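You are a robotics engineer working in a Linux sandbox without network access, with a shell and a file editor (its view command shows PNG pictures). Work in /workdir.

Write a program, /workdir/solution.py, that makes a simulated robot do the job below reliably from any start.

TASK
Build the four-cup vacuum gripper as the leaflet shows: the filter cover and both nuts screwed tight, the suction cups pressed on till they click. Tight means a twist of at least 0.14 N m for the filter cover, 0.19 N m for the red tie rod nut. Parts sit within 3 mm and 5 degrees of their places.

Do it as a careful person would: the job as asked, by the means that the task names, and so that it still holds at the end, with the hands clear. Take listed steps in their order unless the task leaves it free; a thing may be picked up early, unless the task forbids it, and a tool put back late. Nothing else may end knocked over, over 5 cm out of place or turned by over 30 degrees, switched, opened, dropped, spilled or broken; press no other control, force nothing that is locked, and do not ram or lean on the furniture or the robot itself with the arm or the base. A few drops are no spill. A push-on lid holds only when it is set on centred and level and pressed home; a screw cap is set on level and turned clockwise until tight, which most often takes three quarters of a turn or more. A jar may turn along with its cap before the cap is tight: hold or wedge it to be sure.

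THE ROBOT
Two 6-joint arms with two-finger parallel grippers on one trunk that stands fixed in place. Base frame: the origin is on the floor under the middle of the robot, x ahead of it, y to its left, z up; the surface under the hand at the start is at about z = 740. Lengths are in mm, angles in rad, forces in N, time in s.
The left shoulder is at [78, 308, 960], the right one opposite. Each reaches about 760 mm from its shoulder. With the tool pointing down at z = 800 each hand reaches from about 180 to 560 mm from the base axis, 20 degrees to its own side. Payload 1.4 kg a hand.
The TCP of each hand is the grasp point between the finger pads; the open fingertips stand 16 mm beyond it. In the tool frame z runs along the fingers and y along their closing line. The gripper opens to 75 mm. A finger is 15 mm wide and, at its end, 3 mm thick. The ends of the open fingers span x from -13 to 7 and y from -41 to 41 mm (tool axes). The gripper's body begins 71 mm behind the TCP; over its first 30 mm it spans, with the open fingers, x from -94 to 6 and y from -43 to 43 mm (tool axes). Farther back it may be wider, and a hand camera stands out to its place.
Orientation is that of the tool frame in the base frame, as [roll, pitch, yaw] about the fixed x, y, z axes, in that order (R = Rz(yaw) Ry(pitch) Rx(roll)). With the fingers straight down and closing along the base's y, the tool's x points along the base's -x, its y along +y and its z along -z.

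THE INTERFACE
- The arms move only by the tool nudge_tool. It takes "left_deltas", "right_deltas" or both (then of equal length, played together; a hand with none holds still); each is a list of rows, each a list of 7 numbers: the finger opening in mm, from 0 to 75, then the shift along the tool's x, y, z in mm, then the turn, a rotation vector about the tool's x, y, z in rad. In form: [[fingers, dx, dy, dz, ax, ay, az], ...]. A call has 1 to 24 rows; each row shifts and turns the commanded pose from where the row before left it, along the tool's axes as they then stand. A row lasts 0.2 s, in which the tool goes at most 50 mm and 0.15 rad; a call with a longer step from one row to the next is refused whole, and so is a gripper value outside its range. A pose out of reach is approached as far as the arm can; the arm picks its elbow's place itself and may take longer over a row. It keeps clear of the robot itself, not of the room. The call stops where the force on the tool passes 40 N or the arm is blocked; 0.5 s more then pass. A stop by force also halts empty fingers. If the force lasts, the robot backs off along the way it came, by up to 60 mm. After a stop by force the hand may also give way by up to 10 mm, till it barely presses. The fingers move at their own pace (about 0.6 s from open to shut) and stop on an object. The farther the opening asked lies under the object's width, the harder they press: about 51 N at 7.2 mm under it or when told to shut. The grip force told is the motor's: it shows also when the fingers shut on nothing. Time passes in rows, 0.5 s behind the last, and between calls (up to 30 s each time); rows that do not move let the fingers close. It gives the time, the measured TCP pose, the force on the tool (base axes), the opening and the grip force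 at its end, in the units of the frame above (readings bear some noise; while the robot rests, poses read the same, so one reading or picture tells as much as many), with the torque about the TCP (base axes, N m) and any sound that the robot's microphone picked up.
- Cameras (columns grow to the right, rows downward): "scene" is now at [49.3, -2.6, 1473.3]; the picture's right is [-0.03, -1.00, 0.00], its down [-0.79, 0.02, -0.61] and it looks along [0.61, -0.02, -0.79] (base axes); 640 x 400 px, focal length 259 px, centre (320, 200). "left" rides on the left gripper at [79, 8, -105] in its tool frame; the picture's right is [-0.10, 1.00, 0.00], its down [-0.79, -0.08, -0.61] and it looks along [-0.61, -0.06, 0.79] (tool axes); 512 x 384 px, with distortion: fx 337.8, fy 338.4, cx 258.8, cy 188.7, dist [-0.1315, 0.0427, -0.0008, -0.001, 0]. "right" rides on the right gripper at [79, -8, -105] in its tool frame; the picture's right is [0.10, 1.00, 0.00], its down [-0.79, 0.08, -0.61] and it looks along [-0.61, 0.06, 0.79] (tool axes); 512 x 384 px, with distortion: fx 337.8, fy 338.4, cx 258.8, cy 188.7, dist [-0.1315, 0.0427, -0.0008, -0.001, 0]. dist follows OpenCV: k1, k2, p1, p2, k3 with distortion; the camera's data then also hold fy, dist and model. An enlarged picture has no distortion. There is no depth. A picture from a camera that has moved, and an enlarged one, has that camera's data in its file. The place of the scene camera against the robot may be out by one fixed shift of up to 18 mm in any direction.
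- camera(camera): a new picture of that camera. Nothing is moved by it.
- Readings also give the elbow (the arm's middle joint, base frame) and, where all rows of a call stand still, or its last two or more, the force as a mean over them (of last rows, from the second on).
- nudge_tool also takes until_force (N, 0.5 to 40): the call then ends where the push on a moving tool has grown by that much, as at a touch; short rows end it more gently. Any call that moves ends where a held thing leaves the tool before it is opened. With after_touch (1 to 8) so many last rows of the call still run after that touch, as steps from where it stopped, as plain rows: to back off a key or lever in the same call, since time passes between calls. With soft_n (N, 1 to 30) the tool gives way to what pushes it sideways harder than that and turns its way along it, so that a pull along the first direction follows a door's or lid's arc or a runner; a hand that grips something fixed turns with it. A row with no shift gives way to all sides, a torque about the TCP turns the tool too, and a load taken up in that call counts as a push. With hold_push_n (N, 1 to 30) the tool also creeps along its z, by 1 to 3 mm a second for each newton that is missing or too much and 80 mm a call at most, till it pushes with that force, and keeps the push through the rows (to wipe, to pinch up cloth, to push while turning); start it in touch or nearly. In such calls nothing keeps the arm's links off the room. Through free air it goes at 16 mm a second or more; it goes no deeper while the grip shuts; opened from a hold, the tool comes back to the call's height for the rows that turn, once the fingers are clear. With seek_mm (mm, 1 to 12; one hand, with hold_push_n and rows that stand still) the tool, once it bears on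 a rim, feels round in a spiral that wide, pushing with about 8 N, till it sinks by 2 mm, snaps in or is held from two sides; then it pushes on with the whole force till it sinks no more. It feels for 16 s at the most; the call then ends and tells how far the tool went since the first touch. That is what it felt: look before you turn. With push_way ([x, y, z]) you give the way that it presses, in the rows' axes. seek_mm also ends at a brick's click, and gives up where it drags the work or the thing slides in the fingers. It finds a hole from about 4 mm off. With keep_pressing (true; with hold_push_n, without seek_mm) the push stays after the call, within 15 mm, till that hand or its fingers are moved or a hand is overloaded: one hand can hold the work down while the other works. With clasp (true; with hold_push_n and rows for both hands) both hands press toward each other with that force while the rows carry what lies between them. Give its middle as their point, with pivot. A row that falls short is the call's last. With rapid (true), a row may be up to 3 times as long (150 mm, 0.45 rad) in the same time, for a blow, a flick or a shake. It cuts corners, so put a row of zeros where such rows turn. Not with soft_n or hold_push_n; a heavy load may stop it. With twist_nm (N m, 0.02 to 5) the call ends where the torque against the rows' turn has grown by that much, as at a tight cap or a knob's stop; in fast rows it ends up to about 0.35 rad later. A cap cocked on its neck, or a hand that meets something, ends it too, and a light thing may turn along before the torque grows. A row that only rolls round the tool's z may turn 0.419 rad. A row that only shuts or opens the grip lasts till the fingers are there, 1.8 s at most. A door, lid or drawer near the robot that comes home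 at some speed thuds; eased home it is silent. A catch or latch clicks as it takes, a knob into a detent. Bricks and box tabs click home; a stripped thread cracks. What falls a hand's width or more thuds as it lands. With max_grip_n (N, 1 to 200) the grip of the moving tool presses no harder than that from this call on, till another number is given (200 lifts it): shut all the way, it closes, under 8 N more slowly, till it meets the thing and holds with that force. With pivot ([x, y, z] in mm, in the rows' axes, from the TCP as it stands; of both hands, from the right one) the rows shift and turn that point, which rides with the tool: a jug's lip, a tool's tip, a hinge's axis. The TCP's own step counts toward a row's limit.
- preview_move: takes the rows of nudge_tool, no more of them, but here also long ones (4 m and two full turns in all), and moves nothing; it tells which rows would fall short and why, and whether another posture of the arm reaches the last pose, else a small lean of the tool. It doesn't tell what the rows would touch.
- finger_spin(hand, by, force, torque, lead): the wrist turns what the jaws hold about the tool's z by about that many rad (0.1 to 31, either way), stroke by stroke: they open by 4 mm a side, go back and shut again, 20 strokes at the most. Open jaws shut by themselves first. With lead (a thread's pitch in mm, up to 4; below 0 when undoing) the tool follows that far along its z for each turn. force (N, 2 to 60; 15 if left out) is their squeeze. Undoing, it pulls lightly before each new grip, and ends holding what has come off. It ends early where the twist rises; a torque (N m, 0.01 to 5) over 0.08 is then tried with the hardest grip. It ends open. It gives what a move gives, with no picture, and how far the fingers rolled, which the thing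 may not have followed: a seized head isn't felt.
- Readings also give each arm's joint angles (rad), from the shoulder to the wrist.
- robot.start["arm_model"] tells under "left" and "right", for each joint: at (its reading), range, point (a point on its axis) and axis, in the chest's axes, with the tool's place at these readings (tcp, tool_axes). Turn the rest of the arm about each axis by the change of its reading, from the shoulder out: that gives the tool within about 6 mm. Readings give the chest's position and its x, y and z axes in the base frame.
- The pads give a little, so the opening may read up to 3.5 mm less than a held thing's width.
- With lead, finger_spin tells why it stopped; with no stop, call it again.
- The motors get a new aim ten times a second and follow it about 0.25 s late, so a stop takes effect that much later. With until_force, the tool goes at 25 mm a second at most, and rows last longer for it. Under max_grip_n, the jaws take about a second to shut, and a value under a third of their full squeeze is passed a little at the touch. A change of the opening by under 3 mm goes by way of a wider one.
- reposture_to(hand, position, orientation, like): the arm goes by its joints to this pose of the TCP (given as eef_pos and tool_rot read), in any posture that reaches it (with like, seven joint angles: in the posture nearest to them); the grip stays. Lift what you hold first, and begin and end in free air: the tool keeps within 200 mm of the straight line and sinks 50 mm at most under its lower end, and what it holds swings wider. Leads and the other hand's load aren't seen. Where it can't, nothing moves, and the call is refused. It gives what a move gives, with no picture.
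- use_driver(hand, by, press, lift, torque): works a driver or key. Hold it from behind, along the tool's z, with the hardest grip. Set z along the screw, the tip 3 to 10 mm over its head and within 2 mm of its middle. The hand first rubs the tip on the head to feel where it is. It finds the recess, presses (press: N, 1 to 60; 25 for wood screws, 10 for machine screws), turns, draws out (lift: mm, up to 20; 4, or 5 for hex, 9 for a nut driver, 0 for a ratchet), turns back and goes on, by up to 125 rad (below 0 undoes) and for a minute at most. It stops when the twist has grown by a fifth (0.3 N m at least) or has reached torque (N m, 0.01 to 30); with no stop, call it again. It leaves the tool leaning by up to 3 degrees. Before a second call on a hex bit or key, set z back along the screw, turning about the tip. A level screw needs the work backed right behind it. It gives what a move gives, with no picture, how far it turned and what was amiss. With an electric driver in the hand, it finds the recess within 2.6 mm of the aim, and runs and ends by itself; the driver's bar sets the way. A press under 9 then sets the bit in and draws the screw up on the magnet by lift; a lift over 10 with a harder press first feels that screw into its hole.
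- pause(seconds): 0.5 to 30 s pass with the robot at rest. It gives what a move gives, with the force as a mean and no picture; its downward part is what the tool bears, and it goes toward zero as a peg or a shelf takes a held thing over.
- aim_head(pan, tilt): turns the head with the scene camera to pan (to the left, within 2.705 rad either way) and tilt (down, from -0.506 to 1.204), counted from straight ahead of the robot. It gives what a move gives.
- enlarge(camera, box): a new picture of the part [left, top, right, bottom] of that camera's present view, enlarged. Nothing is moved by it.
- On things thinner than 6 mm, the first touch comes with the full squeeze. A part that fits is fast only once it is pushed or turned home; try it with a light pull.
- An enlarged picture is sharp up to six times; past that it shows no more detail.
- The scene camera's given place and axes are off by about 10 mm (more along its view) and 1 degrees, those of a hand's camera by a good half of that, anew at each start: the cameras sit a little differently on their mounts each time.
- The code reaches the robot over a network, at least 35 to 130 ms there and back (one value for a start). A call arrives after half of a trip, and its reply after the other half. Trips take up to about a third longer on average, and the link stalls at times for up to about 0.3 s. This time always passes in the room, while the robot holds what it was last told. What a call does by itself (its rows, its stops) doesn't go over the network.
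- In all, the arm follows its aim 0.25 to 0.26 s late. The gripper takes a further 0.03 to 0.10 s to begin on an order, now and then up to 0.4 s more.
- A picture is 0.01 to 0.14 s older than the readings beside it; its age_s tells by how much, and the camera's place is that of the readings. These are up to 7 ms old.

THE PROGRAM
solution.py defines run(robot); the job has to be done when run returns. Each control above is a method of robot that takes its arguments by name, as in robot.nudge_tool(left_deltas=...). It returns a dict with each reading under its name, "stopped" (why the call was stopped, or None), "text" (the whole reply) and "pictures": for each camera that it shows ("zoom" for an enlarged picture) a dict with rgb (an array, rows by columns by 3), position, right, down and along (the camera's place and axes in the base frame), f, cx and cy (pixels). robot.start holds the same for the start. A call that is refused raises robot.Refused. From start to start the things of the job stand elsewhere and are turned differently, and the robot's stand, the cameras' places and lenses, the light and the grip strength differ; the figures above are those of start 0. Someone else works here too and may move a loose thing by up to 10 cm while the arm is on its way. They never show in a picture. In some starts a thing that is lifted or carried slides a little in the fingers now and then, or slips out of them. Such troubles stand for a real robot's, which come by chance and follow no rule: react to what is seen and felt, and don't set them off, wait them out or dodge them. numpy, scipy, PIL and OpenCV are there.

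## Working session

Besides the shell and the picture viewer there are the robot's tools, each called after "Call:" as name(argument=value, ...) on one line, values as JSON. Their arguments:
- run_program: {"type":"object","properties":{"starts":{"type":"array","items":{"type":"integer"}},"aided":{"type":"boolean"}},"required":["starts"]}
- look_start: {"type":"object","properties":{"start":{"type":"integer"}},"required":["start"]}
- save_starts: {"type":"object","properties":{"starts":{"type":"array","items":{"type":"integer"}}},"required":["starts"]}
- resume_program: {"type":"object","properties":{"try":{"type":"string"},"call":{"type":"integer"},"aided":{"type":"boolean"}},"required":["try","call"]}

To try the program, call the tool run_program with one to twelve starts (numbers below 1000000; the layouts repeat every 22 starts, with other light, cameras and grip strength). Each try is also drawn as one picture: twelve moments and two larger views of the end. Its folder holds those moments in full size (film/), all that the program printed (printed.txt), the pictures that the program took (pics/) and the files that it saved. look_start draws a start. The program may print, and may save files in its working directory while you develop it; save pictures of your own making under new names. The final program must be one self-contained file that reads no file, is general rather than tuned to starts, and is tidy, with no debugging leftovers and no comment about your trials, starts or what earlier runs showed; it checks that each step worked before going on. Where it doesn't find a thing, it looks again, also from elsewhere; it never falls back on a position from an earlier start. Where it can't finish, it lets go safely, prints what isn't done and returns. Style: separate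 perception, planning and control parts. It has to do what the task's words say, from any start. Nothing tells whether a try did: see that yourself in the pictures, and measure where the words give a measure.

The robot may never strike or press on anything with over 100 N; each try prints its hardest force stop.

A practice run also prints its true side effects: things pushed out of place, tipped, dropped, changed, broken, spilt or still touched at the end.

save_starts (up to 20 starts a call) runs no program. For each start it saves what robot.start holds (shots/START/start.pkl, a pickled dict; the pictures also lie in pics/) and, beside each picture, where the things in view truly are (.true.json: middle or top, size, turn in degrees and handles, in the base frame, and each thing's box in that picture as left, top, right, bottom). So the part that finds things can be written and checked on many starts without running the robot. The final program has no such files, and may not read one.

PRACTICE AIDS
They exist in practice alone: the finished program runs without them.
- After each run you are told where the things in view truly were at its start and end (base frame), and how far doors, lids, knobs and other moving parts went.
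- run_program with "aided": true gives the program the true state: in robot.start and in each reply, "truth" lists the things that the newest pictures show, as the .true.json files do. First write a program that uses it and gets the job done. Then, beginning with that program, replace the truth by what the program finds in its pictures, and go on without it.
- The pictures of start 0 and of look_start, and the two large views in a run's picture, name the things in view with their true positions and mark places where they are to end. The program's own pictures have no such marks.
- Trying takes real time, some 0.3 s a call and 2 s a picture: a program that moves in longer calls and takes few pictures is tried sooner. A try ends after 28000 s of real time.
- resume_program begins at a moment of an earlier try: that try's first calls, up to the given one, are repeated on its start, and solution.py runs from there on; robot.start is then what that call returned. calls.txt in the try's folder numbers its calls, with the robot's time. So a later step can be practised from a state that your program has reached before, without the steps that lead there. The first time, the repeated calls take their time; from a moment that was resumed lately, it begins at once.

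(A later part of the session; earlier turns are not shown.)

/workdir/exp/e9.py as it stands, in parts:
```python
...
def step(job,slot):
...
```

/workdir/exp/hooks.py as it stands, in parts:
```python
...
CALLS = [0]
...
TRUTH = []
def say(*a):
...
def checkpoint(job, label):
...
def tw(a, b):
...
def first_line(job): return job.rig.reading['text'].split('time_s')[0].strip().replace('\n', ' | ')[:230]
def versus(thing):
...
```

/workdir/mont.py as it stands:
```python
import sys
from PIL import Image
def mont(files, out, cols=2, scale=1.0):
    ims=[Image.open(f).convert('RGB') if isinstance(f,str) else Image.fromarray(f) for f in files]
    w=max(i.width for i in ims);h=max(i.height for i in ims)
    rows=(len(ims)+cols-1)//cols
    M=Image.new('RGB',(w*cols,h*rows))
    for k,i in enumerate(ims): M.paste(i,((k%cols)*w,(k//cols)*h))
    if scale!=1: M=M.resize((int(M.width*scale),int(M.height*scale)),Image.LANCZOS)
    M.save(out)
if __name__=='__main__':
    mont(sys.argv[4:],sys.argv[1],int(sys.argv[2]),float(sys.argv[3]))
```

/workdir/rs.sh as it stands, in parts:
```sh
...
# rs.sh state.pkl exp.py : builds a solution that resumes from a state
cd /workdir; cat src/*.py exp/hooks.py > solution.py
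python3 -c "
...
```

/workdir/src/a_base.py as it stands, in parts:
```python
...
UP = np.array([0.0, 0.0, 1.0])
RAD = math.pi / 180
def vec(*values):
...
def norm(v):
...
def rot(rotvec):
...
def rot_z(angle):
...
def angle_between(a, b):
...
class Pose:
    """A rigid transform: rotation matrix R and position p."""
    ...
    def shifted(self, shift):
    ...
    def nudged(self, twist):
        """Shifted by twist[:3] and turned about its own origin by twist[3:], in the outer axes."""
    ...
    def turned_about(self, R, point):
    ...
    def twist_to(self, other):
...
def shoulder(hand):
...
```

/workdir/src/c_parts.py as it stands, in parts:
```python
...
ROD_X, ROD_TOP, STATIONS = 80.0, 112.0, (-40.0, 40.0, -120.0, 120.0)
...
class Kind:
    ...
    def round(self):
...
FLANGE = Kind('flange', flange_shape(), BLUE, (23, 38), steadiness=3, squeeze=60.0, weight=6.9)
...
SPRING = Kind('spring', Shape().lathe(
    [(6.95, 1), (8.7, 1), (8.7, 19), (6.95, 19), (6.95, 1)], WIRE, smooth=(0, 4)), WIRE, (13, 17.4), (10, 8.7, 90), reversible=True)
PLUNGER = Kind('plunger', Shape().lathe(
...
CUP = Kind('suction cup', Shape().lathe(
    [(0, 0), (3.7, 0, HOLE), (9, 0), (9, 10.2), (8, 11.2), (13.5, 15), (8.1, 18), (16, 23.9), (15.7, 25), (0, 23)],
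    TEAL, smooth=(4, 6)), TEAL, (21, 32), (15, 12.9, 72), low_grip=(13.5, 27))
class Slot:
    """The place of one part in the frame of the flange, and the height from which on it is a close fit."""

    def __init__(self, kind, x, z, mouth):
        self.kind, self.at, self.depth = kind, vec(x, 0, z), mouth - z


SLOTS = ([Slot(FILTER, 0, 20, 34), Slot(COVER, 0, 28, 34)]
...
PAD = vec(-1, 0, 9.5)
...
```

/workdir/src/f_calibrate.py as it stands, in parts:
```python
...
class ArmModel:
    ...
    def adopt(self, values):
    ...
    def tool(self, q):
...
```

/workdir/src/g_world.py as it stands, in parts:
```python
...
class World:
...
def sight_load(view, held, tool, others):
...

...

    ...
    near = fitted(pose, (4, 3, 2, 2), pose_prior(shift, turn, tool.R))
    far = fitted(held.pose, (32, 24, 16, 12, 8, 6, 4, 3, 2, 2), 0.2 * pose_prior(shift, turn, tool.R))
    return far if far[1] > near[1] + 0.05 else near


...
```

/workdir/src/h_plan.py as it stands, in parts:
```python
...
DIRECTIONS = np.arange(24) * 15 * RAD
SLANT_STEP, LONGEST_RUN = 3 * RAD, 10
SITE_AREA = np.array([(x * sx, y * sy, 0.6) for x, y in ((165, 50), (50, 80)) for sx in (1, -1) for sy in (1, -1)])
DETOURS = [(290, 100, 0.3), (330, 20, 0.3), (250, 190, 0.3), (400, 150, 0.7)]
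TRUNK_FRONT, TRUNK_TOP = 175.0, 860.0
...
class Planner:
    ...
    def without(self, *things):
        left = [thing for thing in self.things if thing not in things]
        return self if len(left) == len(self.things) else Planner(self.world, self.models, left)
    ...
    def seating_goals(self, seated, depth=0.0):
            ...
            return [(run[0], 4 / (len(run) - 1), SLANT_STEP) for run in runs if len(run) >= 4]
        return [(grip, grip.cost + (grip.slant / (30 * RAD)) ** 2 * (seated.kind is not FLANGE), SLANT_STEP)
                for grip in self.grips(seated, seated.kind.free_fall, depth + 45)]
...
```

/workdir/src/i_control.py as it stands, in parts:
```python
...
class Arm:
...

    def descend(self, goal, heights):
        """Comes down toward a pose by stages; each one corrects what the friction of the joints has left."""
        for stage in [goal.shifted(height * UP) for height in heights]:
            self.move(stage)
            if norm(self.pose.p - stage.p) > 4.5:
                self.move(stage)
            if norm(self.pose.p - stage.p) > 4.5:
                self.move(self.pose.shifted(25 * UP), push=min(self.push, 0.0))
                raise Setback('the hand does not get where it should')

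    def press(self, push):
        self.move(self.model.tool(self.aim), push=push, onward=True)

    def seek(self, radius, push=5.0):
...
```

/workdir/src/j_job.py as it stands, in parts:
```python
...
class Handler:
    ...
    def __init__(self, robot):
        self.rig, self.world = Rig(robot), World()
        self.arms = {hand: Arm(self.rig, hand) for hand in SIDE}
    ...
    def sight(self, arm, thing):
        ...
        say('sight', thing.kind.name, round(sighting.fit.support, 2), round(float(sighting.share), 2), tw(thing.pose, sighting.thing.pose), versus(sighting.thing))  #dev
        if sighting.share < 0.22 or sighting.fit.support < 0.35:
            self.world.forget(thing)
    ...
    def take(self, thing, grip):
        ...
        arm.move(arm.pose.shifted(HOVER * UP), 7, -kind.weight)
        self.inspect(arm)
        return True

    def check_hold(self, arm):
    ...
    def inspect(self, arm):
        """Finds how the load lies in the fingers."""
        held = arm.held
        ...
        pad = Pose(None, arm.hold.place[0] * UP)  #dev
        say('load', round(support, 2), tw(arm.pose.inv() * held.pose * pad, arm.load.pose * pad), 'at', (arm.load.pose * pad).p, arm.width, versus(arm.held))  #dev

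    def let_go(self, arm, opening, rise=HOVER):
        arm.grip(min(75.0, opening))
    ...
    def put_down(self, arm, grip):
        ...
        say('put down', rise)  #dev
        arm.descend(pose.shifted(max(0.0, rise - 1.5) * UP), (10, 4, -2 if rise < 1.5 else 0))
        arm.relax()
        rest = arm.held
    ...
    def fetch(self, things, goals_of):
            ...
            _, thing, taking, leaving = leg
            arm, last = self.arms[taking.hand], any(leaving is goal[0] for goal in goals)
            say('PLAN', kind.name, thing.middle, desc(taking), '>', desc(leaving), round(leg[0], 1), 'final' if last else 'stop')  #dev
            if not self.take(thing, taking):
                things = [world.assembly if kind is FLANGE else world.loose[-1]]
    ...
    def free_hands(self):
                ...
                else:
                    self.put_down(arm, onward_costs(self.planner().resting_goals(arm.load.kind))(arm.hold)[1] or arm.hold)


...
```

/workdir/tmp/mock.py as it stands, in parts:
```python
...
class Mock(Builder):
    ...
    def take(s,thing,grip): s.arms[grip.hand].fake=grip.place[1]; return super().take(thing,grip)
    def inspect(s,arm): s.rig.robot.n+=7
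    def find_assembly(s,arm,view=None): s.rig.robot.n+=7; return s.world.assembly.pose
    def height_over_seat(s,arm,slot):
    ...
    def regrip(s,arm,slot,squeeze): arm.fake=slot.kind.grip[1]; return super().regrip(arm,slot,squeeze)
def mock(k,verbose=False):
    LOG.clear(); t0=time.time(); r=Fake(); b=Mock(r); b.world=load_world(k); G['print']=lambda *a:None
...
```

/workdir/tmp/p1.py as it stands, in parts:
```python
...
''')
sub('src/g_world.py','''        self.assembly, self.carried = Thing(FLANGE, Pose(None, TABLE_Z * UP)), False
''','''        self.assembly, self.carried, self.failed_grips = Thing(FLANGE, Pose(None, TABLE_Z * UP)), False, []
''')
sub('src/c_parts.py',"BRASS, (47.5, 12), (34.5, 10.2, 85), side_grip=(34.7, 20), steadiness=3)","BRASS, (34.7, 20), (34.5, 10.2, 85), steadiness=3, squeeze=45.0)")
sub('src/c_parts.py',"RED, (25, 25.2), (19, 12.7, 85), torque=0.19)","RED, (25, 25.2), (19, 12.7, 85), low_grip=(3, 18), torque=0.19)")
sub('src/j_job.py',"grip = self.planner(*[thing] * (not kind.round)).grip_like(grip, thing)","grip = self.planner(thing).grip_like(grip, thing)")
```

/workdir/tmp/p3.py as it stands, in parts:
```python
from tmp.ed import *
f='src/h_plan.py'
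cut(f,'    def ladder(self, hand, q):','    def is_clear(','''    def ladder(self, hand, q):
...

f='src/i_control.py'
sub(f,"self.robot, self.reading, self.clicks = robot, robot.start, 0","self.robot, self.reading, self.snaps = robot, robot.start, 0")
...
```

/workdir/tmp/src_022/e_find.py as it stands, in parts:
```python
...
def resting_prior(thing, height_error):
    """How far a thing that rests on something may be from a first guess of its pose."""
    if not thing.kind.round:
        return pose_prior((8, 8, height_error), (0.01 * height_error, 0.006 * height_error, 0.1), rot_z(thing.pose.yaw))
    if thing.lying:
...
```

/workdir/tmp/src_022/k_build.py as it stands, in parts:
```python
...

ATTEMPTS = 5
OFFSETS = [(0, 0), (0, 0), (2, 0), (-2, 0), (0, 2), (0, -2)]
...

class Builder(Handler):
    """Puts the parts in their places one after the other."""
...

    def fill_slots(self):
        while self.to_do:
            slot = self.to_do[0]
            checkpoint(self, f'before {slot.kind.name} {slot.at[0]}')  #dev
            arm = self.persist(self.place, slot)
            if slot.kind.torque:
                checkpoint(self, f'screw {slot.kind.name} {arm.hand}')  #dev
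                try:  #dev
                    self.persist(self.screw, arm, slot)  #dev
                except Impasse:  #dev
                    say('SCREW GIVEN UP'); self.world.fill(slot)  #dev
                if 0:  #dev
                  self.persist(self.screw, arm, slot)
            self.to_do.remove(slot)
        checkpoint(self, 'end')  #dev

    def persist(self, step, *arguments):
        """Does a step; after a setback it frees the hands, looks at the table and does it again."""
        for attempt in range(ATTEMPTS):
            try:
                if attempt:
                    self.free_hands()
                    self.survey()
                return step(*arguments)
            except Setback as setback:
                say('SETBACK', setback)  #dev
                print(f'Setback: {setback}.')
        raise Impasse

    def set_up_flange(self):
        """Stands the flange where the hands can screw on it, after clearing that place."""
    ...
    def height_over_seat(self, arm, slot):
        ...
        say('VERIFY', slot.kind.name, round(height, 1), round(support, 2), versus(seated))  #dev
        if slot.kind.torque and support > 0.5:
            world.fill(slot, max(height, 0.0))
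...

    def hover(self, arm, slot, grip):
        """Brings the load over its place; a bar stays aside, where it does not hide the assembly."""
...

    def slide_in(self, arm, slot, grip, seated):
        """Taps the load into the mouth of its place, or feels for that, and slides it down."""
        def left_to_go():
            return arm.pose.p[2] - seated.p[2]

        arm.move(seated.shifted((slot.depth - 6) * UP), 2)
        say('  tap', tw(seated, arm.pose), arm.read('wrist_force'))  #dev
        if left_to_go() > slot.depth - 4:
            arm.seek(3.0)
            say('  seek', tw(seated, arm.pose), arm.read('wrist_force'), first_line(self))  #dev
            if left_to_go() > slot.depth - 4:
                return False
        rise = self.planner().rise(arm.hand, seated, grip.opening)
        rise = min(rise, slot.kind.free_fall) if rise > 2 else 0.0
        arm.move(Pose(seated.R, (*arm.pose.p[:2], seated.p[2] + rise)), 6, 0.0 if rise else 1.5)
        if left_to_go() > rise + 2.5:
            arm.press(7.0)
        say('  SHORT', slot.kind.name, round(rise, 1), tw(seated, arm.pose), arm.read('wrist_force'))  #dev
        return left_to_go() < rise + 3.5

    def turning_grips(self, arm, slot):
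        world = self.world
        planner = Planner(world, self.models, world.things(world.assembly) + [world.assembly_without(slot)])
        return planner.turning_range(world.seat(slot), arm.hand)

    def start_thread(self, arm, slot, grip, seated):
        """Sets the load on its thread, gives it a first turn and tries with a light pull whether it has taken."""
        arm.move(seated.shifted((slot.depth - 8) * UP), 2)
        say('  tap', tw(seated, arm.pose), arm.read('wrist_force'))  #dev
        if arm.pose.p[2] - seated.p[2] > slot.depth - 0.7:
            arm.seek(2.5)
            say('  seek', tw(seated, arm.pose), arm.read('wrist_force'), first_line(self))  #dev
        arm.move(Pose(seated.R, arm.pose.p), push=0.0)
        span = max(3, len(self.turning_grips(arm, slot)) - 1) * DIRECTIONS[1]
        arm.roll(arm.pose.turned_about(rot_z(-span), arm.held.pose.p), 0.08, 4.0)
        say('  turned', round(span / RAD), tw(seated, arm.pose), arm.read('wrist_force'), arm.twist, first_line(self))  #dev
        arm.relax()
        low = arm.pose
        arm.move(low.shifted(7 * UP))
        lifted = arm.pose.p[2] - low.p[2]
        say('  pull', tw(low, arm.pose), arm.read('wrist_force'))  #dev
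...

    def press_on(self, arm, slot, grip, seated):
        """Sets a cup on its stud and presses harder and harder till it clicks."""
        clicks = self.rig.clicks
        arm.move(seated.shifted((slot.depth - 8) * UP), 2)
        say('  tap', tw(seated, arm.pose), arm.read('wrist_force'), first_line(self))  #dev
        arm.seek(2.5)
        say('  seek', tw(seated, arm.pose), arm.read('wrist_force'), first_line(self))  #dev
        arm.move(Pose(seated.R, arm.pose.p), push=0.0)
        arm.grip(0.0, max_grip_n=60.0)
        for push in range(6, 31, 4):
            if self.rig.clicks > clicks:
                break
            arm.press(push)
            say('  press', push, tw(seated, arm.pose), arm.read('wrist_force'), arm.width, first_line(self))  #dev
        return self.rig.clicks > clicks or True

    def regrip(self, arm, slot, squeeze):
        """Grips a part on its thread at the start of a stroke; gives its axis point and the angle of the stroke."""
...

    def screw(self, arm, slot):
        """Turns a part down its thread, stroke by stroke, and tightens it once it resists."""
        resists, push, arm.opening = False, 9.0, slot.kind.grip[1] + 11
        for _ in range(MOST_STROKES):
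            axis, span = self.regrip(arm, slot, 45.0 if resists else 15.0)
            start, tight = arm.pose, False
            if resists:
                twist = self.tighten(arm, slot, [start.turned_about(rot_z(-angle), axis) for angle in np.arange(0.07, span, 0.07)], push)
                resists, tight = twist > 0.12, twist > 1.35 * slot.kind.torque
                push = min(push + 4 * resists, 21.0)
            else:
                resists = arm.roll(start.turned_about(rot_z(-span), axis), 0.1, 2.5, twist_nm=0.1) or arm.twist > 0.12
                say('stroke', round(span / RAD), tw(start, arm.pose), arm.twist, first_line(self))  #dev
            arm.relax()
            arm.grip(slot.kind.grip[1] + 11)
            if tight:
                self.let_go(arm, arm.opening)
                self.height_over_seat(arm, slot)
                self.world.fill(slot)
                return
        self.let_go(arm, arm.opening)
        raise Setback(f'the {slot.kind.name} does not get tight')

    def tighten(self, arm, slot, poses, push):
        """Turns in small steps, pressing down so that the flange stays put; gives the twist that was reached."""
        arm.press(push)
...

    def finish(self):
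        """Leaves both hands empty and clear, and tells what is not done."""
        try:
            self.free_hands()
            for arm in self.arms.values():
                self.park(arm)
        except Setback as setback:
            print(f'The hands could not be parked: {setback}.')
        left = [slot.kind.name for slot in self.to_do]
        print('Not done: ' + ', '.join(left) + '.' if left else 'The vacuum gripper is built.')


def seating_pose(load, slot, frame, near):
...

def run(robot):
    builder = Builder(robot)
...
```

```bash
cd /workdir; cat > tmp/p4.py <<'EOF'
from tmp.ed import *
f='src/i_control.py'
cut(f,'    def descend(self','    def press(','''    def descend(self, goal, heights):
        """Comes down toward a pose by stages; each one corrects what the friction of the joints has left."""
        for stage in [goal.shifted(height * UP) for height in heights]:
            self.move(stage)
            for _ in range(2):
                if norm(self.pose.p - stage.p) > 4.0:
                    say('again', tw(self.pose, stage))  #dev
                    self.move(self.pose.nudged(0.6 * self.pose.twist_to(stage)), 1.5)
            if norm(self.pose.p - stage.p) > 6.0:
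                self.move(self.pose.shifted(25 * UP))
                raise Setback('the hand does not get where it should')

''')
f='src/k_build.py'
cut(f,'ATTEMPTS = 5','class Builder','''ATTEMPTS, MOST_STROKES, MOST_TAPS = 6, 40, 8
SEEN, HIGHEST_SEAT = 0.47, 3.5


''')
cut(f,'    def fill_slots(self):','    def set_up_flange','''    def fill_slots(self):
        while self.to_do:
            slot = self.to_do[0]
            checkpoint(self, f'before {slot.kind.name} {slot.at[0]}')  #dev
            arm = self.persist(self.place, slot)
            if slot.kind.torque:
                checkpoint(self, f'screw {slot.kind.name} {arm.hand}')  #dev
                self.persist(self.screw, arm, slot)
            self.to_do.remove(slot)
        checkpoint(self, 'end')  #dev

    def persist(self, step, *arguments):
        """Does a step; after a setback it frees the hands, looks at the table and does it again in another way."""
        for attempt in range(ATTEMPTS):
            try:
                if attempt:
                    self.free_hands()
                    self.survey()
                return step(*arguments)
            except Setback as setback:
                say('SETBACK', setback)  #dev
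                print(f'Setback: {setback}.')
                self.world.failed_grips += self.grips_in_use
                self.grips_in_use = []
        raise Impasse

''')
cut(f,"        if slot.kind.torque and support > 0.5:","    def hover(",'''        if slot.kind.torque and support > SEEN:
            world.fill(slot, max(height, 0.0))
        return height if support > SEEN else None

    def place(self, slot):
        """Fetches a part, joins it to the assembly and looks whether it has stayed in its place; gives the arm."""
        world, kind = self.world, slot.kind
        if not world.parts(kind):
            self.search(kind)
        arm, grip = self.fetch(world.parts(kind), lambda planner: planner.seating_goals(world.seat(slot), slot.depth))
        for attempt in range(3):
            over = self.insert(arm, slot, grip)
            left_at, load, width = arm.pose, arm.load, arm.width
            world.fill(slot, max(0.0, over) if kind.torque else 0.0)
            self.let_go(arm, grip.opening, max(HOVER, slot.depth - 20))
            height = self.height_over_seat(arm, slot)
            if kind.torque or (attempt or slot.captive if height is None else height < HIGHEST_SEAT):
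                return arm
            arm.descend(left_at, (20, 10, 0))
            arm.grip(0.0, max_grip_n=kind.squeeze)
            say('TAKE BACK', arm.width, width)  #dev
            if abs(arm.width - width) > 1.2:
                self.let_go(arm, grip.opening, max(HOVER, slot.depth - 20))
                if slot.captive:
                    return arm
                world.vacate(slot)
                raise Setback(f'the {kind.name} has not stayed in its place')
            world.vacate(slot)
            arm.load = load
            arm.move(arm.pose.shifted((slot.depth + 30) * UP), 5, -kind.weight)
        raise Setback(f'the {kind.name} does not stay in its place')

    def insert(self, arm, slot, grip):
        """Slides the load into its place, starts it on its thread or presses it on; gives how far it is from its seat."""
        kind = slot.kind
        join = self.start_thread if kind.torque else self.press_on if kind is CUP else self.slide_in
        misses = []
        self.hover(arm, slot, grip)
        for _ in range(3 if kind is SPRING else 6):
            seated = self.line_up(arm, slot, grip)
            aim = seated.shifted(likeliest_miss(misses[1:], 2.0))
            arm.descend(aim.shifted(slot.depth * UP), (9, 5.5, 2.5))
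            say('before', aim.p - seated.p, tw(seated.shifted(slot.depth * UP), arm.pose))  #dev
            joined = join(arm, slot, grip, aim)
            self.check_hold(arm)
            arm.relax()
            if joined:
                return arm.pose.p[2] - seated.p[2]
            misses += [] if kind is SPRING else [aim.p - seated.p]
            arm.move(arm.pose.shifted((seated.p[2] + slot.depth + 14 - arm.pose.p[2]) * UP), 5, -kind.weight)
            if not kind.round:
                self.hover(arm, slot, grip)
        raise Setback(f'the {kind.name} does not go into its place')

''')
cut(f,"    def slide_in(","    def turning_grips",'''    def slide_in(self, arm, slot, grip, seated):
        """Gets the load into the mouth of its place and slides it down."""
        def left_to_go():
            return arm.pose.p[2] - seated.p[2]

        if not (self.tap_in if slot.kind is SPRING else self.feel_in)(arm, seated.shifted(slot.depth * UP)):
            return False
        rise = self.planner().rise(arm.hand, seated, grip.opening)
        rise = min(rise, slot.kind.free_fall) if rise > 2 else 0.0
        arm.move(Pose(seated.R, (*arm.pose.p[:2], seated.p[2] + rise)), 6, 0.0 if rise else 1.5)
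        if left_to_go() > rise + 2.5:
            arm.press(7.0)
        say('  SHORT', slot.kind.name, round(rise, 1), tw(seated, arm.pose), arm.read('wrist_force'))  #dev
        return left_to_go() < rise + HIGHEST_SEAT

    def feel_in(self, arm, mouth):
        """Lowers a load into a mouth that guides it, and feels round if it bears on the rim."""
        arm.move(mouth.shifted(-6 * UP), 2)
        say('  tap', tw(mouth, arm.pose), arm.read('wrist_force'))  #dev
        if arm.pose.p[2] > mouth.p[2] - 4:
            arm.seek(3.0)
            say('  seek', tw(mouth, arm.pose), arm.read('wrist_force'), first_line(self))  #dev
        return arm.pose.p[2] < mouth.p[2] - 4

    def tap_in(self, arm, mouth):
        """Taps round with a load that would rather stick to the rim of its mouth than slide on it, till it sinks in."""
        misses, aim = [], mouth
        for _ in range(MOST_TAPS):
            arm.move(aim.shifted(-8.5 * UP), 2.5, onward=True)
            say('  TAP', len(misses), aim.p - mouth.p, tw(mouth, arm.pose), arm.read('wrist_force'), spring_truth(self, arm))  #dev
            if arm.pose.p[2] < mouth.p[2] - 4.5:
                return True
            misses.append(arm.pose.p - mouth.p)
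            aim = mouth.shifted(likeliest_miss(misses, 1.2))
            above = (max(miss[2] for miss in misses) + 3) * UP
            arm.move(Pose(mouth.R, (*arm.model.tool(arm.aim).p[:2], mouth.p[2])).shifted(above), onward=True)
            arm.move(aim.shifted(above))
        return False

''')
cut(f,"    def press_on(","    def regrip(",'''    def press_on(self, arm, slot, grip, seated):
        """Sets a cup on its stud, feels for that if need be, and presses till it clicks."""
        snaps = self.rig.snaps
        arm.move(seated.shifted((slot.depth - 8) * UP), 2)
        say('  tap', tw(seated, arm.pose), arm.read('wrist_force'), first_line(self))  #dev
        if self.rig.snaps == snaps:
            arm.seek(2.5)
            say('  seek', tw(seated, arm.pose), arm.read('wrist_force'), first_line(self))  #dev
        for push in (8, 12, 16):
            if self.rig.snaps == snaps:
                arm.press(push)
                say('  press', push, tw(seated, arm.pose), arm.read('wrist_force'), arm.width, first_line(self))  #dev
        return self.rig.snaps > snaps

''')
cut(f,"    def screw(self","    def tighten(",'''    def screw(self, arm, slot):
        """Turns a part down its thread, stroke by stroke, and tightens it once it resists."""
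        resists, push, doubts, arm.opening = False, 9.0, 0, slot.kind.grip[1] + 11
        for _ in range(MOST_STROKES):
            axis, span = self.regrip(arm, slot, 45.0 if resists else 15.0)
            start, tight = arm.pose, False
            if resists:
                twist = self.tighten(arm, slot, [start.turned_about(rot_z(-angle), axis) for angle in np.arange(0.07, span, 0.07)], push)
                resists, tight = twist > 0.12, twist > 1.35 * slot.kind.torque
                push = min(push + 4 * resists, 21.0)
            else:
                resists = arm.roll(start.turned_about(rot_z(-span), axis), 0.1, 2.5, twist_nm=0.1) or arm.twist > 0.12
                say('stroke', round(span / RAD), tw(start, arm.pose), arm.twist, first_line(self))  #dev
            arm.relax()
            arm.grip(slot.kind.grip[1] + 11)
            if tight:
                self.let_go(arm, arm.opening)
                height, doubts = self.height_over_seat(arm, slot), doubts + 1
                if doubts > 2 or height is not None and height < HIGHEST_SEAT - 0.5:
                    self.world.fill(slot)
                    return
        self.let_go(arm, arm.opening)
        raise Setback(f'the {slot.kind.name} does not get tight')

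''')
cut(f,"    def finish(self","        left = [","""    def finish(self):
        \"\"\"Leaves both hands empty and clear, and tells what is not done.\"\"\"
        def clear_away():
            self.free_hands()
            for arm in self.arms.values():
                self.park(arm)

        try:
            self.persist(clear_away)
        except Impasse:
            print('The hands could not be parked.')
""")
sub(f,"def run(robot):",'''def likeliest_miss(misses, reach):
    """The level offset from an estimated place that is best tried next, when those before did not come within reach of it."""
    grid = np.array([(x, y, 0) for x in np.linspace(-5, 5, 41) for y in np.linspace(-5, 5, 41)])
    belief = (1 + (grid ** 2).sum(1) / 6) ** -3
    for miss in misses:
        belief *= 0.03 + ramp(np.linalg.norm((grid - miss)[:, :2], axis=1), reach - 0.4, reach + 0.4)
    return grid[np.argmax((cdist(grid, grid) < reach) @ belief)]


def run(robot):''')
sub('src/c_parts.py','''    """The place of one part in the frame of the flange, and the height from which on it is a close fit."""

    def __init__(self, kind, x, z, mouth):
        self.kind, self.at, self.depth = kind, vec(x, 0, z), mouth - z
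''','''    """The place of one part in the frame of the flange, and the height from which on it is a close fit.
    A part that has slid down a rod or snapped on is captive: it cannot fall off."""

    def __init__(self, kind, x, z, mouth):
        self.kind, self.at, self.depth, self.captive = kind, vec(x, 0, z), mouth - z, mouth >= ROD_TOP
''')
sub('src/c_parts.py',"WIRE, (13, 17.4), (10, 8.7, 90), reversible=True)","WIRE, (13, 17.4), (10, 8.7, 90), reversible=True, squeeze=45.0)")

f='src/j_job.py'
sub(f,"self.rig, self.world = Rig(robot), World()","self.rig, self.world, self.grips_in_use = Rig(robot), World(), []")
sub(f,"            arm, last = self.arms[taking.hand], any(leaving is goal[0] for goal in goals)\n","            arm, last = self.arms[taking.hand], any(leaving is goal[0] for goal in goals)\n            self.grips_in_use = [taking, leaving]\n")
sub(f,"        if sighting.share < 0.22 or sighting.fit.support < 0.35:","        if sighting.fit.support < (0.35 if sighting.share > 0.22 else 0.5):")
sub(f,"""                    self.put_down(arm, onward_costs(self.planner().resting_goals(arm.load.kind))(arm.hold)[1] or arm.hold)
""","""                    self.grips_in_use = [onward_costs(self.planner().resting_goals(arm.load.kind))(arm.hold)[1] or arm.hold]
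                    self.put_down(arm, *self.grips_in_use)
""")
sub('src/h_plan.py',"(grip.slant / (30 * RAD)) ** 2 * (seated.kind is not FLANGE), SLANT_STEP)","(grip.slant / EASY_SLANT.get(seated.kind, 30 * RAD)) ** 2, SLANT_STEP)")
sub('src/h_plan.py',"SLANT_STEP, LONGEST_RUN = 3 * RAD, 10\n","SLANT_STEP, LONGEST_RUN = 3 * RAD, 10\nEASY_SLANT = {FLANGE: math.inf, SPRING: 22 * RAD}\n")
open('exp/hooks.py','a').write('''
def spring_truth(job, arm):
    if 'truth' not in job.rig.robot.start and not TRUTH: return ''
    job.rig.call('camera', camera=arm.hand)
    T = [t for k, t in TRUTH if k == CALLS[0]]
    c = [t for t in T if 'carrier' in t['name']]; S = [t for t in T if 'spring' in t['name']]
    if not c or not S: return ''
    s = min(S, key=lambda t: norm(vec(*t['centre'])[:2] - arm.held.middle[:2]))
    d = vec(*s['centre']) - vec(*c[0]['centre'])
    a = job.world.assembly.pose.R[:, 0]; x = min(STATIONS, key=lambda x: abs(x - d @ a))
    return f"TRUEOFF {(d - x * a).round(1)} tilt {s['tilt']} cyaw {c[0]['yaw']} ayaw {job.world.assembly.pose.yaw / RAD:.1f} x {x}"
''')
EOF
./py tmp/p4.py; grep -n "^def fit_edges" -A32 src/d_view.py; ./py - <<'EOF'
import json,glob
f=sorted(glob.glob('/workdir/shots/0/pics/*true.json'))[0]; print(str(json.load(open(f)))[:700])
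EOF
```

```text
198:def fit_edges(views, bodies, others=(), reaches=(6, 4, 3, 2, 2), prior=None, pivot=None):
199-    """Moves the bodies as one till their edges lie on those of the views. prior is the information
200-    matrix of the motion (shift, and turn about the pivot) around no motion at all."""
201-    pivot = bodies[0][1](bodies[0][0].middle) if pivot is None else pivot
202-    prior = pose_prior(30, 0.3) if prior is None else prior
203-    start = now = Pose(None, pivot)
204-    information, support, rows = np.zeros((6, 6)), 0.0, []
205-    for reach in reaches:
206-        motion, factor = now * start.inv(), 2 ** max(0, math.ceil(math.log2(reach / 8)))
207-        moved = [(shape, motion * pose) for shape, pose in bodies]
208-        outlines = [(view, Outline(view, moved, others)) for view in (view.reduced(factor) for view in views)]
209-        rows = [(edge_jacobian(view, outline, now.p), *find_edges(view, outline, reach / factor))
210-                for view, outline in outlines if len(outline)]
211-        if not rows:
212-            return Fit(motion, information, 0.0, 0)
213-        step, information, support = solve_edges(rows, reach / factor, prior, start.twist_to(now))
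214-        now = now.nudged(step)
215-    return Fit(now * start.inv(), information, support, sum(len(row[1]) for row in rows))
{'time_s': 0.0, 'things': [{'name': 'gripper flange', 'centre': [449.0, -29.0, 796.0], 'size': [200.0, 104.0, 112.0], 'yaw': -165.0, 'tilt': 0, 'foot_top_z': [740.0, 852.0], 'box': [-10, 204, 0, 223]}, {'name': 'filter element', 'centre': [622.0, 58.0, 753.0], 'size': [17.0, 17.0, 26.0], 'yaw': -39.0, 'tilt': 0, 'foot_top_z': [740.0, 766.0], 'box': [35, 248, 51, 265]}, {'name': 'spacer tube', 'centre': [571.0, 125.0, 762.0], 'size': [22.0, 21.0, 44.0], 'yaw': 28.0, 'tilt': 0, 'foot_top_z': [740.0, 784.0], 'box': [52, 225, 76, 249]}, {'name': 'spacer tube', 'centre': [487.0, 123.0, 762.0], 'size': [22.0, 21.0, 44.0], 'yaw': -123.0, 'tilt': 0, 'foot_top_z': [740.0, 784.0], 'box': [25, 183, 57,
```

```bash
cd /workdir; cat > tmp/p5.py <<'EOF'
from tmp.ed import *
f='src/k_build.py'
sub(f,", spring_truth(self, arm))  #dev",")  #dev")
sub(f,"likeliest_miss(misses[1:], 2.0)","next_offset(misses[1:])")
sub(f,"likeliest_miss(misses, 1.2)","next_offset(misses)")
sub(f,"def likeliest_miss(misses, reach):","def next_offset(misses, reach=1.2):")
sub(f,'''        self.inspect(arm)
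        seated = seating_pose(arm.load, slot, frame, grip.pose)
''','''        recognised = self.inspect(arm)
        seated = seating_pose(arm.load, slot, frame, grip.pose)
        if not recognised or angle_between(seated.axis, grip.pose.axis) > 15 * RAD:
            raise Setback(f'the {slot.kind.name} does not lie in the fingers as it should')
''')
cut('exp/hooks.py','\ndef spring_truth',None,'')
f='src/j_job.py'
sub(f,'"""Finds how the load lies in the fingers."""','"""Finds how the load lies in the fingers; tells whether it was recognised."""')
sub(f,'''arm.width, versus(arm.held))  #dev
''','''arm.width, versus(arm.held))  #dev
        return support > 0.3
''')
sub(f,'''        arm.descend(pose.shifted(max(0.0, rise - 1.5) * UP), (10, 4, -2 if rise < 1.5 else 0))
''','''        arm.descend(pose.shifted(max(0.0, rise - 1.5) * UP), (11, 5))
        arm.move(pose.shifted((-2 if rise < 1.5 else rise - 1.5) * UP))
''')
sub('src/e_find.py','''    if not thing.kind.round:
        return pose_prior((8, 8, height_error)''','''    if thing.kind is SPRING:
        height_error = 0.15
    if not thing.kind.round:
        return pose_prior((8, 8, height_error)''')
sub('src/e_find.py','''"""How far a thing that rests on something may be from a first guess of its pose."""''','''"""How far a thing that rests on something may be from a first guess of its pose. The coils of a spring tell no height."""''')
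sub('src/g_world.py','''    far = fitted(held.pose, (32, 24, 16, 12, 8, 6, 4, 3, 2, 2), 0.2 * pose_prior(shift, turn, tool.R))
    return far if far[1] > near[1] + 0.05 else near
''','''    tilts = (0, -12, 12, -24, 24) if near[1] < 0.55 and held.kind is not SPRING else (0,)
    far = max((fitted(held.pose.turned_about(rot(tilt * RAD * tool.R[:, 1]), tool(PAD)), (32, 24, 16, 12, 8, 6, 4, 3, 2, 2),
                      0.2 * pose_prior(shift, turn, tool.R)) for tilt in tilts), key=lambda t: t[1])
    return far if far[1] > near[1] + 0.05 + 0.1 * (angle_between(far[0].axis, held.pose.axis) > 6 * RAD) else near
''')
sub('tmp/mock.py',"    def inspect(s,arm): s.rig.robot.n+=7\n","    def inspect(s,arm): s.rig.robot.n+=7; return True\n    def press_on(s,*a): super().press_on(*a); return True\n")
EOF
./py tmp/p5.py; (./py tmp/mock.py 0 1 2 3 4 5 6 7 8 9 > tmp/m1.txt 2>&1 &  ./py tmp/mock.py 10 11 12 13 14 15 16 17 18 19 > tmp/m2.txt 2>&1; wait); cat tmp/m1.txt tmp/m2.txt | cut -c1-520
```

```text
0 left 0 sim 936 cpu 17 legs 27 maxcost 2.4 | SITE [300.  20. 740.] 90 ['filter cover', 'spring']
1 left 12 sim 412 cpu 16 legs 13 maxcost 3.7 | SITE [380. 120. 740.] 80 ['spacer', 'spacer'] | HINDRANCE ('nut', array([ 724.06, -167.07,  755.54])) | HINDRANCE None | SETBACK no way was found to handle the spring
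2 left 0 sim 936 cpu 17 legs 28 maxcost 2.2 | SITE [350.  30. 740.] 60 ['filter cover']
3 left 0 sim 920 cpu 14 legs 26 maxcost 1.9 | SITE [350. -20. 740.] 70 ['nut', 'spring']
4 left 0 sim 1026 cpu 15 legs 30 maxcost 5.6 | SITE [380.  20. 740.] 90 ['suction cup', 'spacer', 'spring']
5 left 0 sim 923 cpu 19 legs 26 maxcost 1.9 | SITE [410.  50. 740.] 90 []
6 left 0 sim 921 cpu 16 legs 26 maxcost 2.3 | SITE [410. 140. 740.] 70 ['plunger']
7 left 0 sim 979 cpu 18 legs 27 maxcost 2.0 | SITE [340. 130. 740.] 70 []
8 left 0 sim 998 cpu 23 legs 28 maxcost 3.4 | SITE [320.  60. 740.] 80 ['suction cup', 'suction cup'] | SETBACK a pose is out of reach | BAD search spring
9 left 7 sim 611 cpu 16 legs 19 maxcost 1.9 | SITE [350.  60. 740.] 70 ['filter cover', 'nut'] | BAD search spring | HINDRANCE None | SETBACK no way was found to handle the keeper bar
10 left 0 sim 884 cpu 14 legs 24 maxcost 1.4 | SITE [380. 140. 740.] 100 ['nut']
11 left 0 sim 935 cpu 18 legs 27 maxcost 2.6 | SITE [320. 110. 740.] 80 ['suction cup']
12 left 0 sim 1034 cpu 19 legs 29 maxcost 2.1 | SITE [360. 120. 740.] 70 []
13 left 0 sim 926 cpu 14 legs 26 maxcost 3.8 | SITE [310.  70. 740.] 70 ['spacer']
14 left 7 sim 521 cpu 8 legs 16 maxcost 2.6 | SITE [380. -90. 740.] 120 ['suction cup'] | HINDRANCE None | SETBACK no way was found to handle the keeper bar
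15 left 12 sim 457 cpu 15 legs 14 maxcost 1.9 | SITE [400.  90. 740.] 60 ['suction cup', 'filter cover', 'spacer'] | HINDRANCE None | SETBACK no way was found to handle the spring
16 left 0 sim 1005 cpu 22 legs 28 maxcost 3.4 | SITE [410. 140. 740.] 80 []
17 left 0 sim 918 cpu 14 legs 25 maxcost 2.4 | SITE [380. -20. 740.] 110 ['spacer']
18 left 0 sim 948 cpu 15 legs 26 maxcost 2.5 | SITE [370. 100. 740.] 90 ['filter cover']
19 left 0 sim 993 cpu 22 legs 29 maxcost 3.4 | SITE [330.  80. 740.] 60 ['nut', 'spring']
```

```bash
cd /workdir; cat tmp/why.py | head -50; cat tmp/scan.py | head -40
```

```text
from tmp.mock import *
import tmp.mock as M
def state_at_failure(k):
    r=Fake(); b=Mock(r); b.world=load_world(k); G['print']=lambda *a:None; G['ATTEMPTS']=1; LOG.clear()
    try: b.build()
    except Impasse: pass
    return b
if __name__=='__main__':
  for k in map(int,sys.argv[1:]):
    b=state_at_failure(k); w=b.world; slot=b.to_do[0]; print('==',k,slot.kind.name,LOG[-3:])
    for t in w.parts(slot.kind):
        r=min((norm((t.middle-shoulder(h))[:2]),h) for h in SIDE)
        P=b.planner(t); A=Planner(w,b.models,[]); B=Planner(w,b.models,w.boards+[w.leaflet])
        print(t.middle,'r',round(r[0]),'axis',t.pose.axis,'yaw',round(t.pose.yaw/RAD),'grips plain/askew',len(P.taking_grips(t)),len(P.taking_grips(t,ASKEW)),'boards only',len(B.taking_grips(t,ASKEW)),'alone',[desc(g) for g in A.taking_grips(t,ASKEW)][:14],'goals',len(P.seating_goals(w.seat(slot),slot.depth)))
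        print('   boards',[(bd.pose.p[:2].round(),round(bd.pose.yaw/RAD)) for bd in w.boards], 'rel', (w.boards[1].pose.inv()(t.middle)).round())
from dev import *
def scan(k):
    f=glob.glob(f'/workdir/runs/01[12]_start{k}/scan.pkl')[0]; pic,R,p=pickle.load(open(f,'rb')); pic['rgb']=pic['rgb'].astype(np.float32); return pic,Pose(R,p)
KINDS={k.name:k for k in BOARDS+[LEAFLET,FLANGE,CARRIER,KEEPER]+list(ROUND_KINDS)}
def dump_world(w): return dict(table=w.table.__dict__,scene=w.scene_pose,things=[(t.kind.name,t.pose) for t in w.things()])
def load_world(k):
    d=pickle.load(open(f'/workdir/tmp/world{k}.pkl','rb')); w=World(); w.table=Table.__new__(Table); w.table.__dict__.update(d['table']); w.scene_pose=d['scene']
    T=[Thing(KINDS[n],p) for n,p in d['things']]; w.boards,w.leaflet,w.assembly,w.loose=T[:2],T[2],T[3],T[4:]; return w
if __name__=='__main__':
    for k in map(int,sys.argv[1:]):
        t0=time.time(); w=World(); v=w.read(*scan(k)); pickle.dump(dump_world(w),open(f'tmp/world{k}.pkl','wb'))
        L=w.table.frame.inv()*w.leaflet.pose
        print(k,'%.0fs'%(time.time()-t0),'front',w.table.frame.p[:2].round(),round(w.table.half),'leaflet',L.p[:2].round(),round(L.yaw/RAD),[(kd.name,w.missing(kd)) for kd in ROUND_KINDS+(CARRIER,KEEPER) if w.missing(kd)],[(t.kind.name,'lying' if t.lying else 'inv') for t in w.loose if t.lying or t.inverted],flush=True)
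        cv2.imwrite(f'tmp/scan{k}.jpg',draw(v,w.bodies())[...,::-1],[1,92])
```

```bash
cd /workdir; ./py tmp/why.py 1 15 9 14 | cut -c1-700; ./py -c "
from dev import *
ims=[cv2.imread(f'tmp/scan{k}.jpg') for k in (1,15,9,14)]
ims=[cv2.resize(i,(1000,int(i.shape[0]*1000/i.shape[1])),interpolation=cv2.INTER_AREA) for i in ims]
h=min(i.shape[0] for i in ims)
cv2.imwrite('tmp/far.jpg',np.vstack([np.hstack([ims[0][:h],ims[1][:h]]),np.hstack([ims[2][:h],ims[3][:h]])]))"; cat py
```

```text
== 1 spring ['PLAN nut [ 724.06 -167.07  755.54] r d15 l48 s48 o42 > r d75 l48 s48 o42 1.8 final', 'HINDRANCE None', 'SETBACK no way was found to handle the spring']
[ 768.51 -224.7   749.99] r 712 axis [ 0. -0.  1.] yaw 0 grips plain/askew 0 0 boards only 0 alone [] goals 185
   boards [(array([579., 341.]), -5), (array([ 513., -253.]), -1)] rel [255.  33.  10.]
== 15 spring ['PLAN spring [365. 245. 750.] l d15 l0 s0 o34 > l d75 l0 s0 o34 0.0 final', 'HINDRANCE None', 'SETBACK no way was found to handle the spring']
[ 760.26 -284.79  749.98] r 700 axis [ 0. -0.  1.] yaw 0 grips plain/askew 0 0 boards only 0 alone ['r d0 l51 s51 o34', 'r d0 l54 s54 o34', 'r d5 l54 s54 o34', 'r d10 l54 s54 o34', 'r d15 l54 s54 o34', 'r d20 l54 s54 o34', 'r d-15 l54 s54 o34', 'r d-10 l54 s54 o34', 'r d-5 l54 s54 o34'] goals 342
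   boards [(array([535., 394.]), -1), (array([ 513., -267.]), -1)] rel [247. -14.  10.]
== 9 keeper bar ['PLAN plunger [ 397.17 -250.06  778.23] r d0 l0 s0 o37 > r d60 l0 s0 o37 0.0 final', 'HINDRANCE None', 'SETBACK no way was found to handle the keeper bar']
[648.26 269.5  744.07] r 589 axis [-0. -0.  1.] yaw 91 grips plain/askew 0 8 boards only 8 alone ['l-80 d-119 l-30 s-30 o61', 'l-80 d-119 l-27 s-27 o61', 'l-80 d-119 l-24 s-24 o61', 'l-80 d-119 l-21 s-21 o61', 'l-80 d-60 l48 s48 o61', 'l-80 d-60 l51 s51 o61', 'l-60 d-119 l-30 s-30 o61', 'l-60 d-119 l-27 s-27 o61', 'l-60 d-119 l-24 s-24 o61', 'l-60 d-119 l-21 s-21 o61', 'l-60 d-60 l45 s45 o61', 'l-60 d-60 l48 s48 o61', 'l-60 d-60 l51 s51 o61', 'l-40 d-119 l-30 s-30 o61'] goals 86
   boards [(array([479., 344.]), 0), (array([ 484., -245.]), -1)] rel [154. 518.   4.]
== 14 keeper bar ['PLAN plunger [ 640.03 -449.41  770.23] r d-15 l30 s30 o37 > r d105 l30 s30 o37 1.4 final', 'HINDRANCE None', 'SETBACK no way was found to handle the keeper bar']
[660.71  91.96 747.79] r 636 axis [0.27 0.02 0.96] yaw 93 grips plain/askew 0 0 boards only 0 alone [] goals 96
   boards [(array([504., 293.]), -1), (array([ 499., -319.]), -1)] rel [158. 412.   8.]
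#!/bin/bash
cd /workdir; PYTHONPATH=/workdir:$PYTHONPATH OMP_NUM_THREADS=1 OPENBLAS_NUM_THREADS=1 exec python3 "$@"
```

View /workdir/tmp/far.jpg

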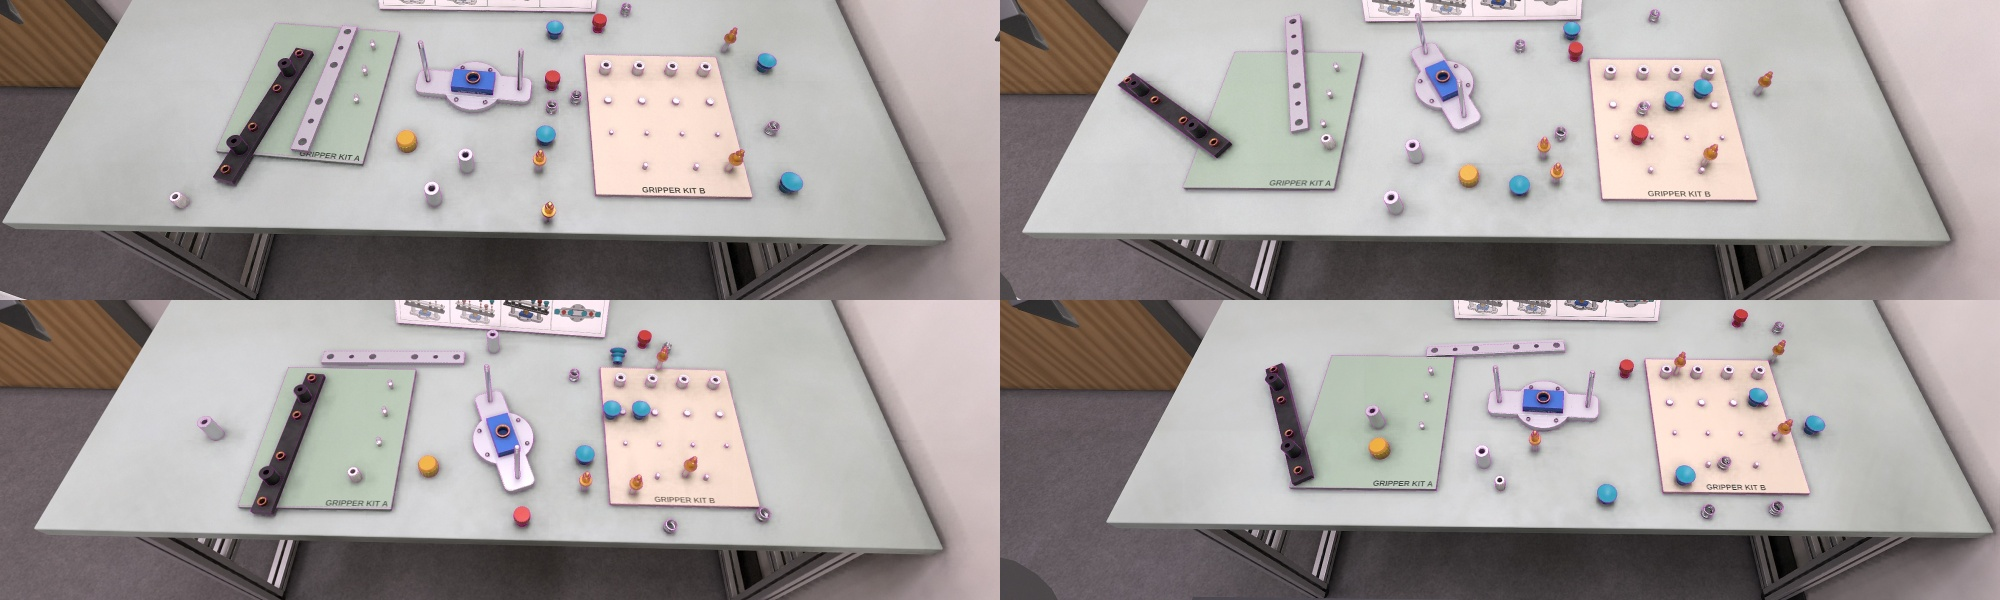

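```bash
cd /workdir; ./py - <<'EOF'
import json,glob,numpy as np
R=[]
for k in range(20):
    f=glob.glob(f'/workdir/shots/{k}/pics/*scene*true.json')[0]; T=json.load(open(f))['things']
    for t in T:
        c=np.array(t['centre']); r=min(np.hypot(c[0]-60,c[1]-s*300) for s in (1,-1))
        if r>640 and not any(n in t['name'] for n in ('leaflet','board','tray')) or 'bar' in t['name'] and r>520: R.append((round(r),k,t['name'],t['centre'],t['yaw'],t['tilt']))
for r in sorted(R,reverse=True): print(*r)
EOF
grep -n "JOINT_LOW\|JOINT_HIGH" src/a_base.py | head -2; ./py - <<'EOF'
import pickle
d=pickle.load(open('/workdir/shots/1/start.pkl','rb')); m=d['arm_model']['right']
print([(j['range']) for j in m['joints']] if 'joints' in m else m)
EOF
```

```text
694 1 coil spring [750.0, -222.0, 750.0] -152.0 0
692 4 spacer tube [693.0, -21.0, 762.0] -172.0 0
685 14 red tie rod nut [739.0, -387.0, 755.0] 159.0 0
683 15 coil spring [742.0, -268.0, 750.0] 54.0 0
681 14 coil spring [721.0, -464.0, 750.0] 64.0 0
679 3 spacer tube [696.0, 62.0, 762.0] -7.0 0
672 15 coil spring [665.0, -8.0, 750.0] -64.0 0
666 4 red tie rod nut [716.0, -415.0, 755.0] 137.0 180
664 1 suction cup [687.0, -82.0, 752.0] -105.0 0
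660 9 spacer tube [679.0, 71.0, 762.0] 51.0 0
659 1 red tie rod nut [705.0, -165.0, 755.0] -9.0 0
656 12 cup plunger [651.0, -15.0, 770.0] 3.0 0
646 8 coil spring [644.0, 25.0, 750.0] 135.0 0
646 7 red tie rod nut [642.0, -19.0, 755.0] 4.0 0
631 14 keeper bar [661.0, 107.0, 744.0] 94.0 0
589 9 keeper bar [648.0, 260.0, 744.0] -88.0 0
568 8 keeper bar [620.0, 393.0, 750.0] 2.0 3
567 2 keeper bar [581.0, 76.0, 744.0] 92.0 0
553 15 keeper bar [604.0, 397.0, 752.0] -164.0 0
545 6 carrier bar [457.0, 674.0, 758.0] -160.0 0
534 15 carrier bar [509.0, 589.0, 763.0] 57.0 2
534 12 carrier bar [478.0, 632.0, 758.0] -146.0 0
133:JOINT_LOW = vec(-1.3, -1.2, 0.33, -1.535, 0.2, -2.059)
134:JOINT_HIGH = vec(1.7, 2.0, 2.9, 1.535, 2.94, 2.059)
{'at': [0.30648, 0.2707, 0.0, 1.58877, 1.28212, 1.56591, 0.30665], 'range': [[-2.58309, 3.01942], [-1.53589, 2.05949], [0.0, 0.0], [0.03491, 3.05433], [-1.53589, 1.53589], [0.03491, 3.10669], [-2.05949, 2.05949]], 'point': [[60.0, -300.0, -40.9], [79.1, -293.9, 0.0], [79.1, -293.9, 0.0], [146.4, -272.6, 254.4], [386.6, -196.6, 242.2], [424.2, -184.7, 168.1], [386.5, -196.5, 132.9]], 'axis': [[0.0, 0.0, 1.0], [-0.3017, 0.9534, 0.0], [0.0, 0.0, 0.0], [-0.3017, 0.9534, 0.0], [-0.3017, 0.9534, 0.0], [-0.9534, -0.3017, 0.0001], [-0.0015, 0.0046, -1.0]], 'slides': [False, False, False, False, False, False, False], 'tcp': [342.3, -195.9, 1.9], 'tool_axes': [[-1.0, 0.0002, 0.0015], [0.0002, 1.0, 0.0046], [-0.0015, 0.0046, -1.0]]}
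```

```bash
cd /workdir; cat >> tmp/scan.py <<'EOF'
EOF
cat > tmp/p6.py <<'EOF'
from tmp.ed import *
sub('tmp/mock.py','def mock(k,verbose=False):','''import json
def setup(k):
    r=Fake(); b=Mock(r); b.world=w=load_world(k)
    T=json.load(open(glob.glob(f'/workdir/shots/{k}/pics/*scene*true.json')[0]))['things']
    A=[];B=[]
    for t in w.loose:
        if t.kind.round:
            c=min((vec(*x['centre']) for x in T),key=lambda c:norm(c-t.middle))
            if norm(c-t.middle)<32: A.append(c[:2]);B.append(t.middle[:2])
    M=cv2.estimateAffinePartial2D(np.array(A),np.array(B),ransacReprojThreshold=4)[0]; ang=math.atan2(M[1,0],M[0,0])
    for h,a in b.arms.items():
        v=ArmModel.USUAL.copy(); s=shoulder(h); c=vec(500,s[1]); v[6:8]=M[:,:2]@c+M[:,2]-(rot_z(ang)[:2,:2]@(c-s[:2])+s[:2]); v[11]=ang; a.model.adopt(v)
    return r,b
def mock(k,verbose=False):''')
sub('tmp/mock.py',"r=Fake(); b=Mock(r); b.world=load_world(k); G['print']","r,b=setup(k); G['print']")
sub('tmp/why.py',"r=Fake(); b=Mock(r); b.world=load_world(k); G['print']","r,b=setup(k); G['print']")
EOF
./py tmp/p6.py; (./py tmp/mock.py 1 15 9  > tmp/m1.txt 2>&1 &  ./py tmp/mock.py 14 8 4 > tmp/m2.txt 2>&1; wait); cat tmp/m1.txt tmp/m2.txt | cut -c1-520
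```

```text
1 left 12 sim 377 cpu 12 legs 12 maxcost 1.7 | SITE [380. 120. 740.] 80 ['spacer', 'spacer'] | HINDRANCE ('nut', array([ 724.06, -167.07,  755.54])) | HINDRANCE None | SETBACK no way was found to handle the spring
15 left 12 sim 436 cpu 13 legs 13 maxcost 1.7 | SITE [400.  90. 740.] 60 ['suction cup', 'filter cover', 'spacer'] | HINDRANCE None | SETBACK no way was found to handle the spring
9 left 7 sim 607 cpu 11 legs 19 maxcost 2.1 | SITE [350.  60. 740.] 70 ['filter cover', 'nut'] | BAD search spring | HINDRANCE None | SETBACK no way was found to handle the keeper bar
14 left 7 sim 536 cpu 9 legs 16 maxcost 2.2 | SITE [380. -90. 740.] 120 ['suction cup'] | HINDRANCE None | SETBACK no way was found to handle the keeper bar
8 left 0 sim 961 cpu 16 legs 28 maxcost 3.5 | SITE [320.  60. 740.] 80 ['suction cup', 'suction cup']
4 left 0 sim 1011 cpu 16 legs 30 maxcost 5.3 | SITE [380.  20. 740.] 90 ['suction cup', 'spacer', 'spring']
```

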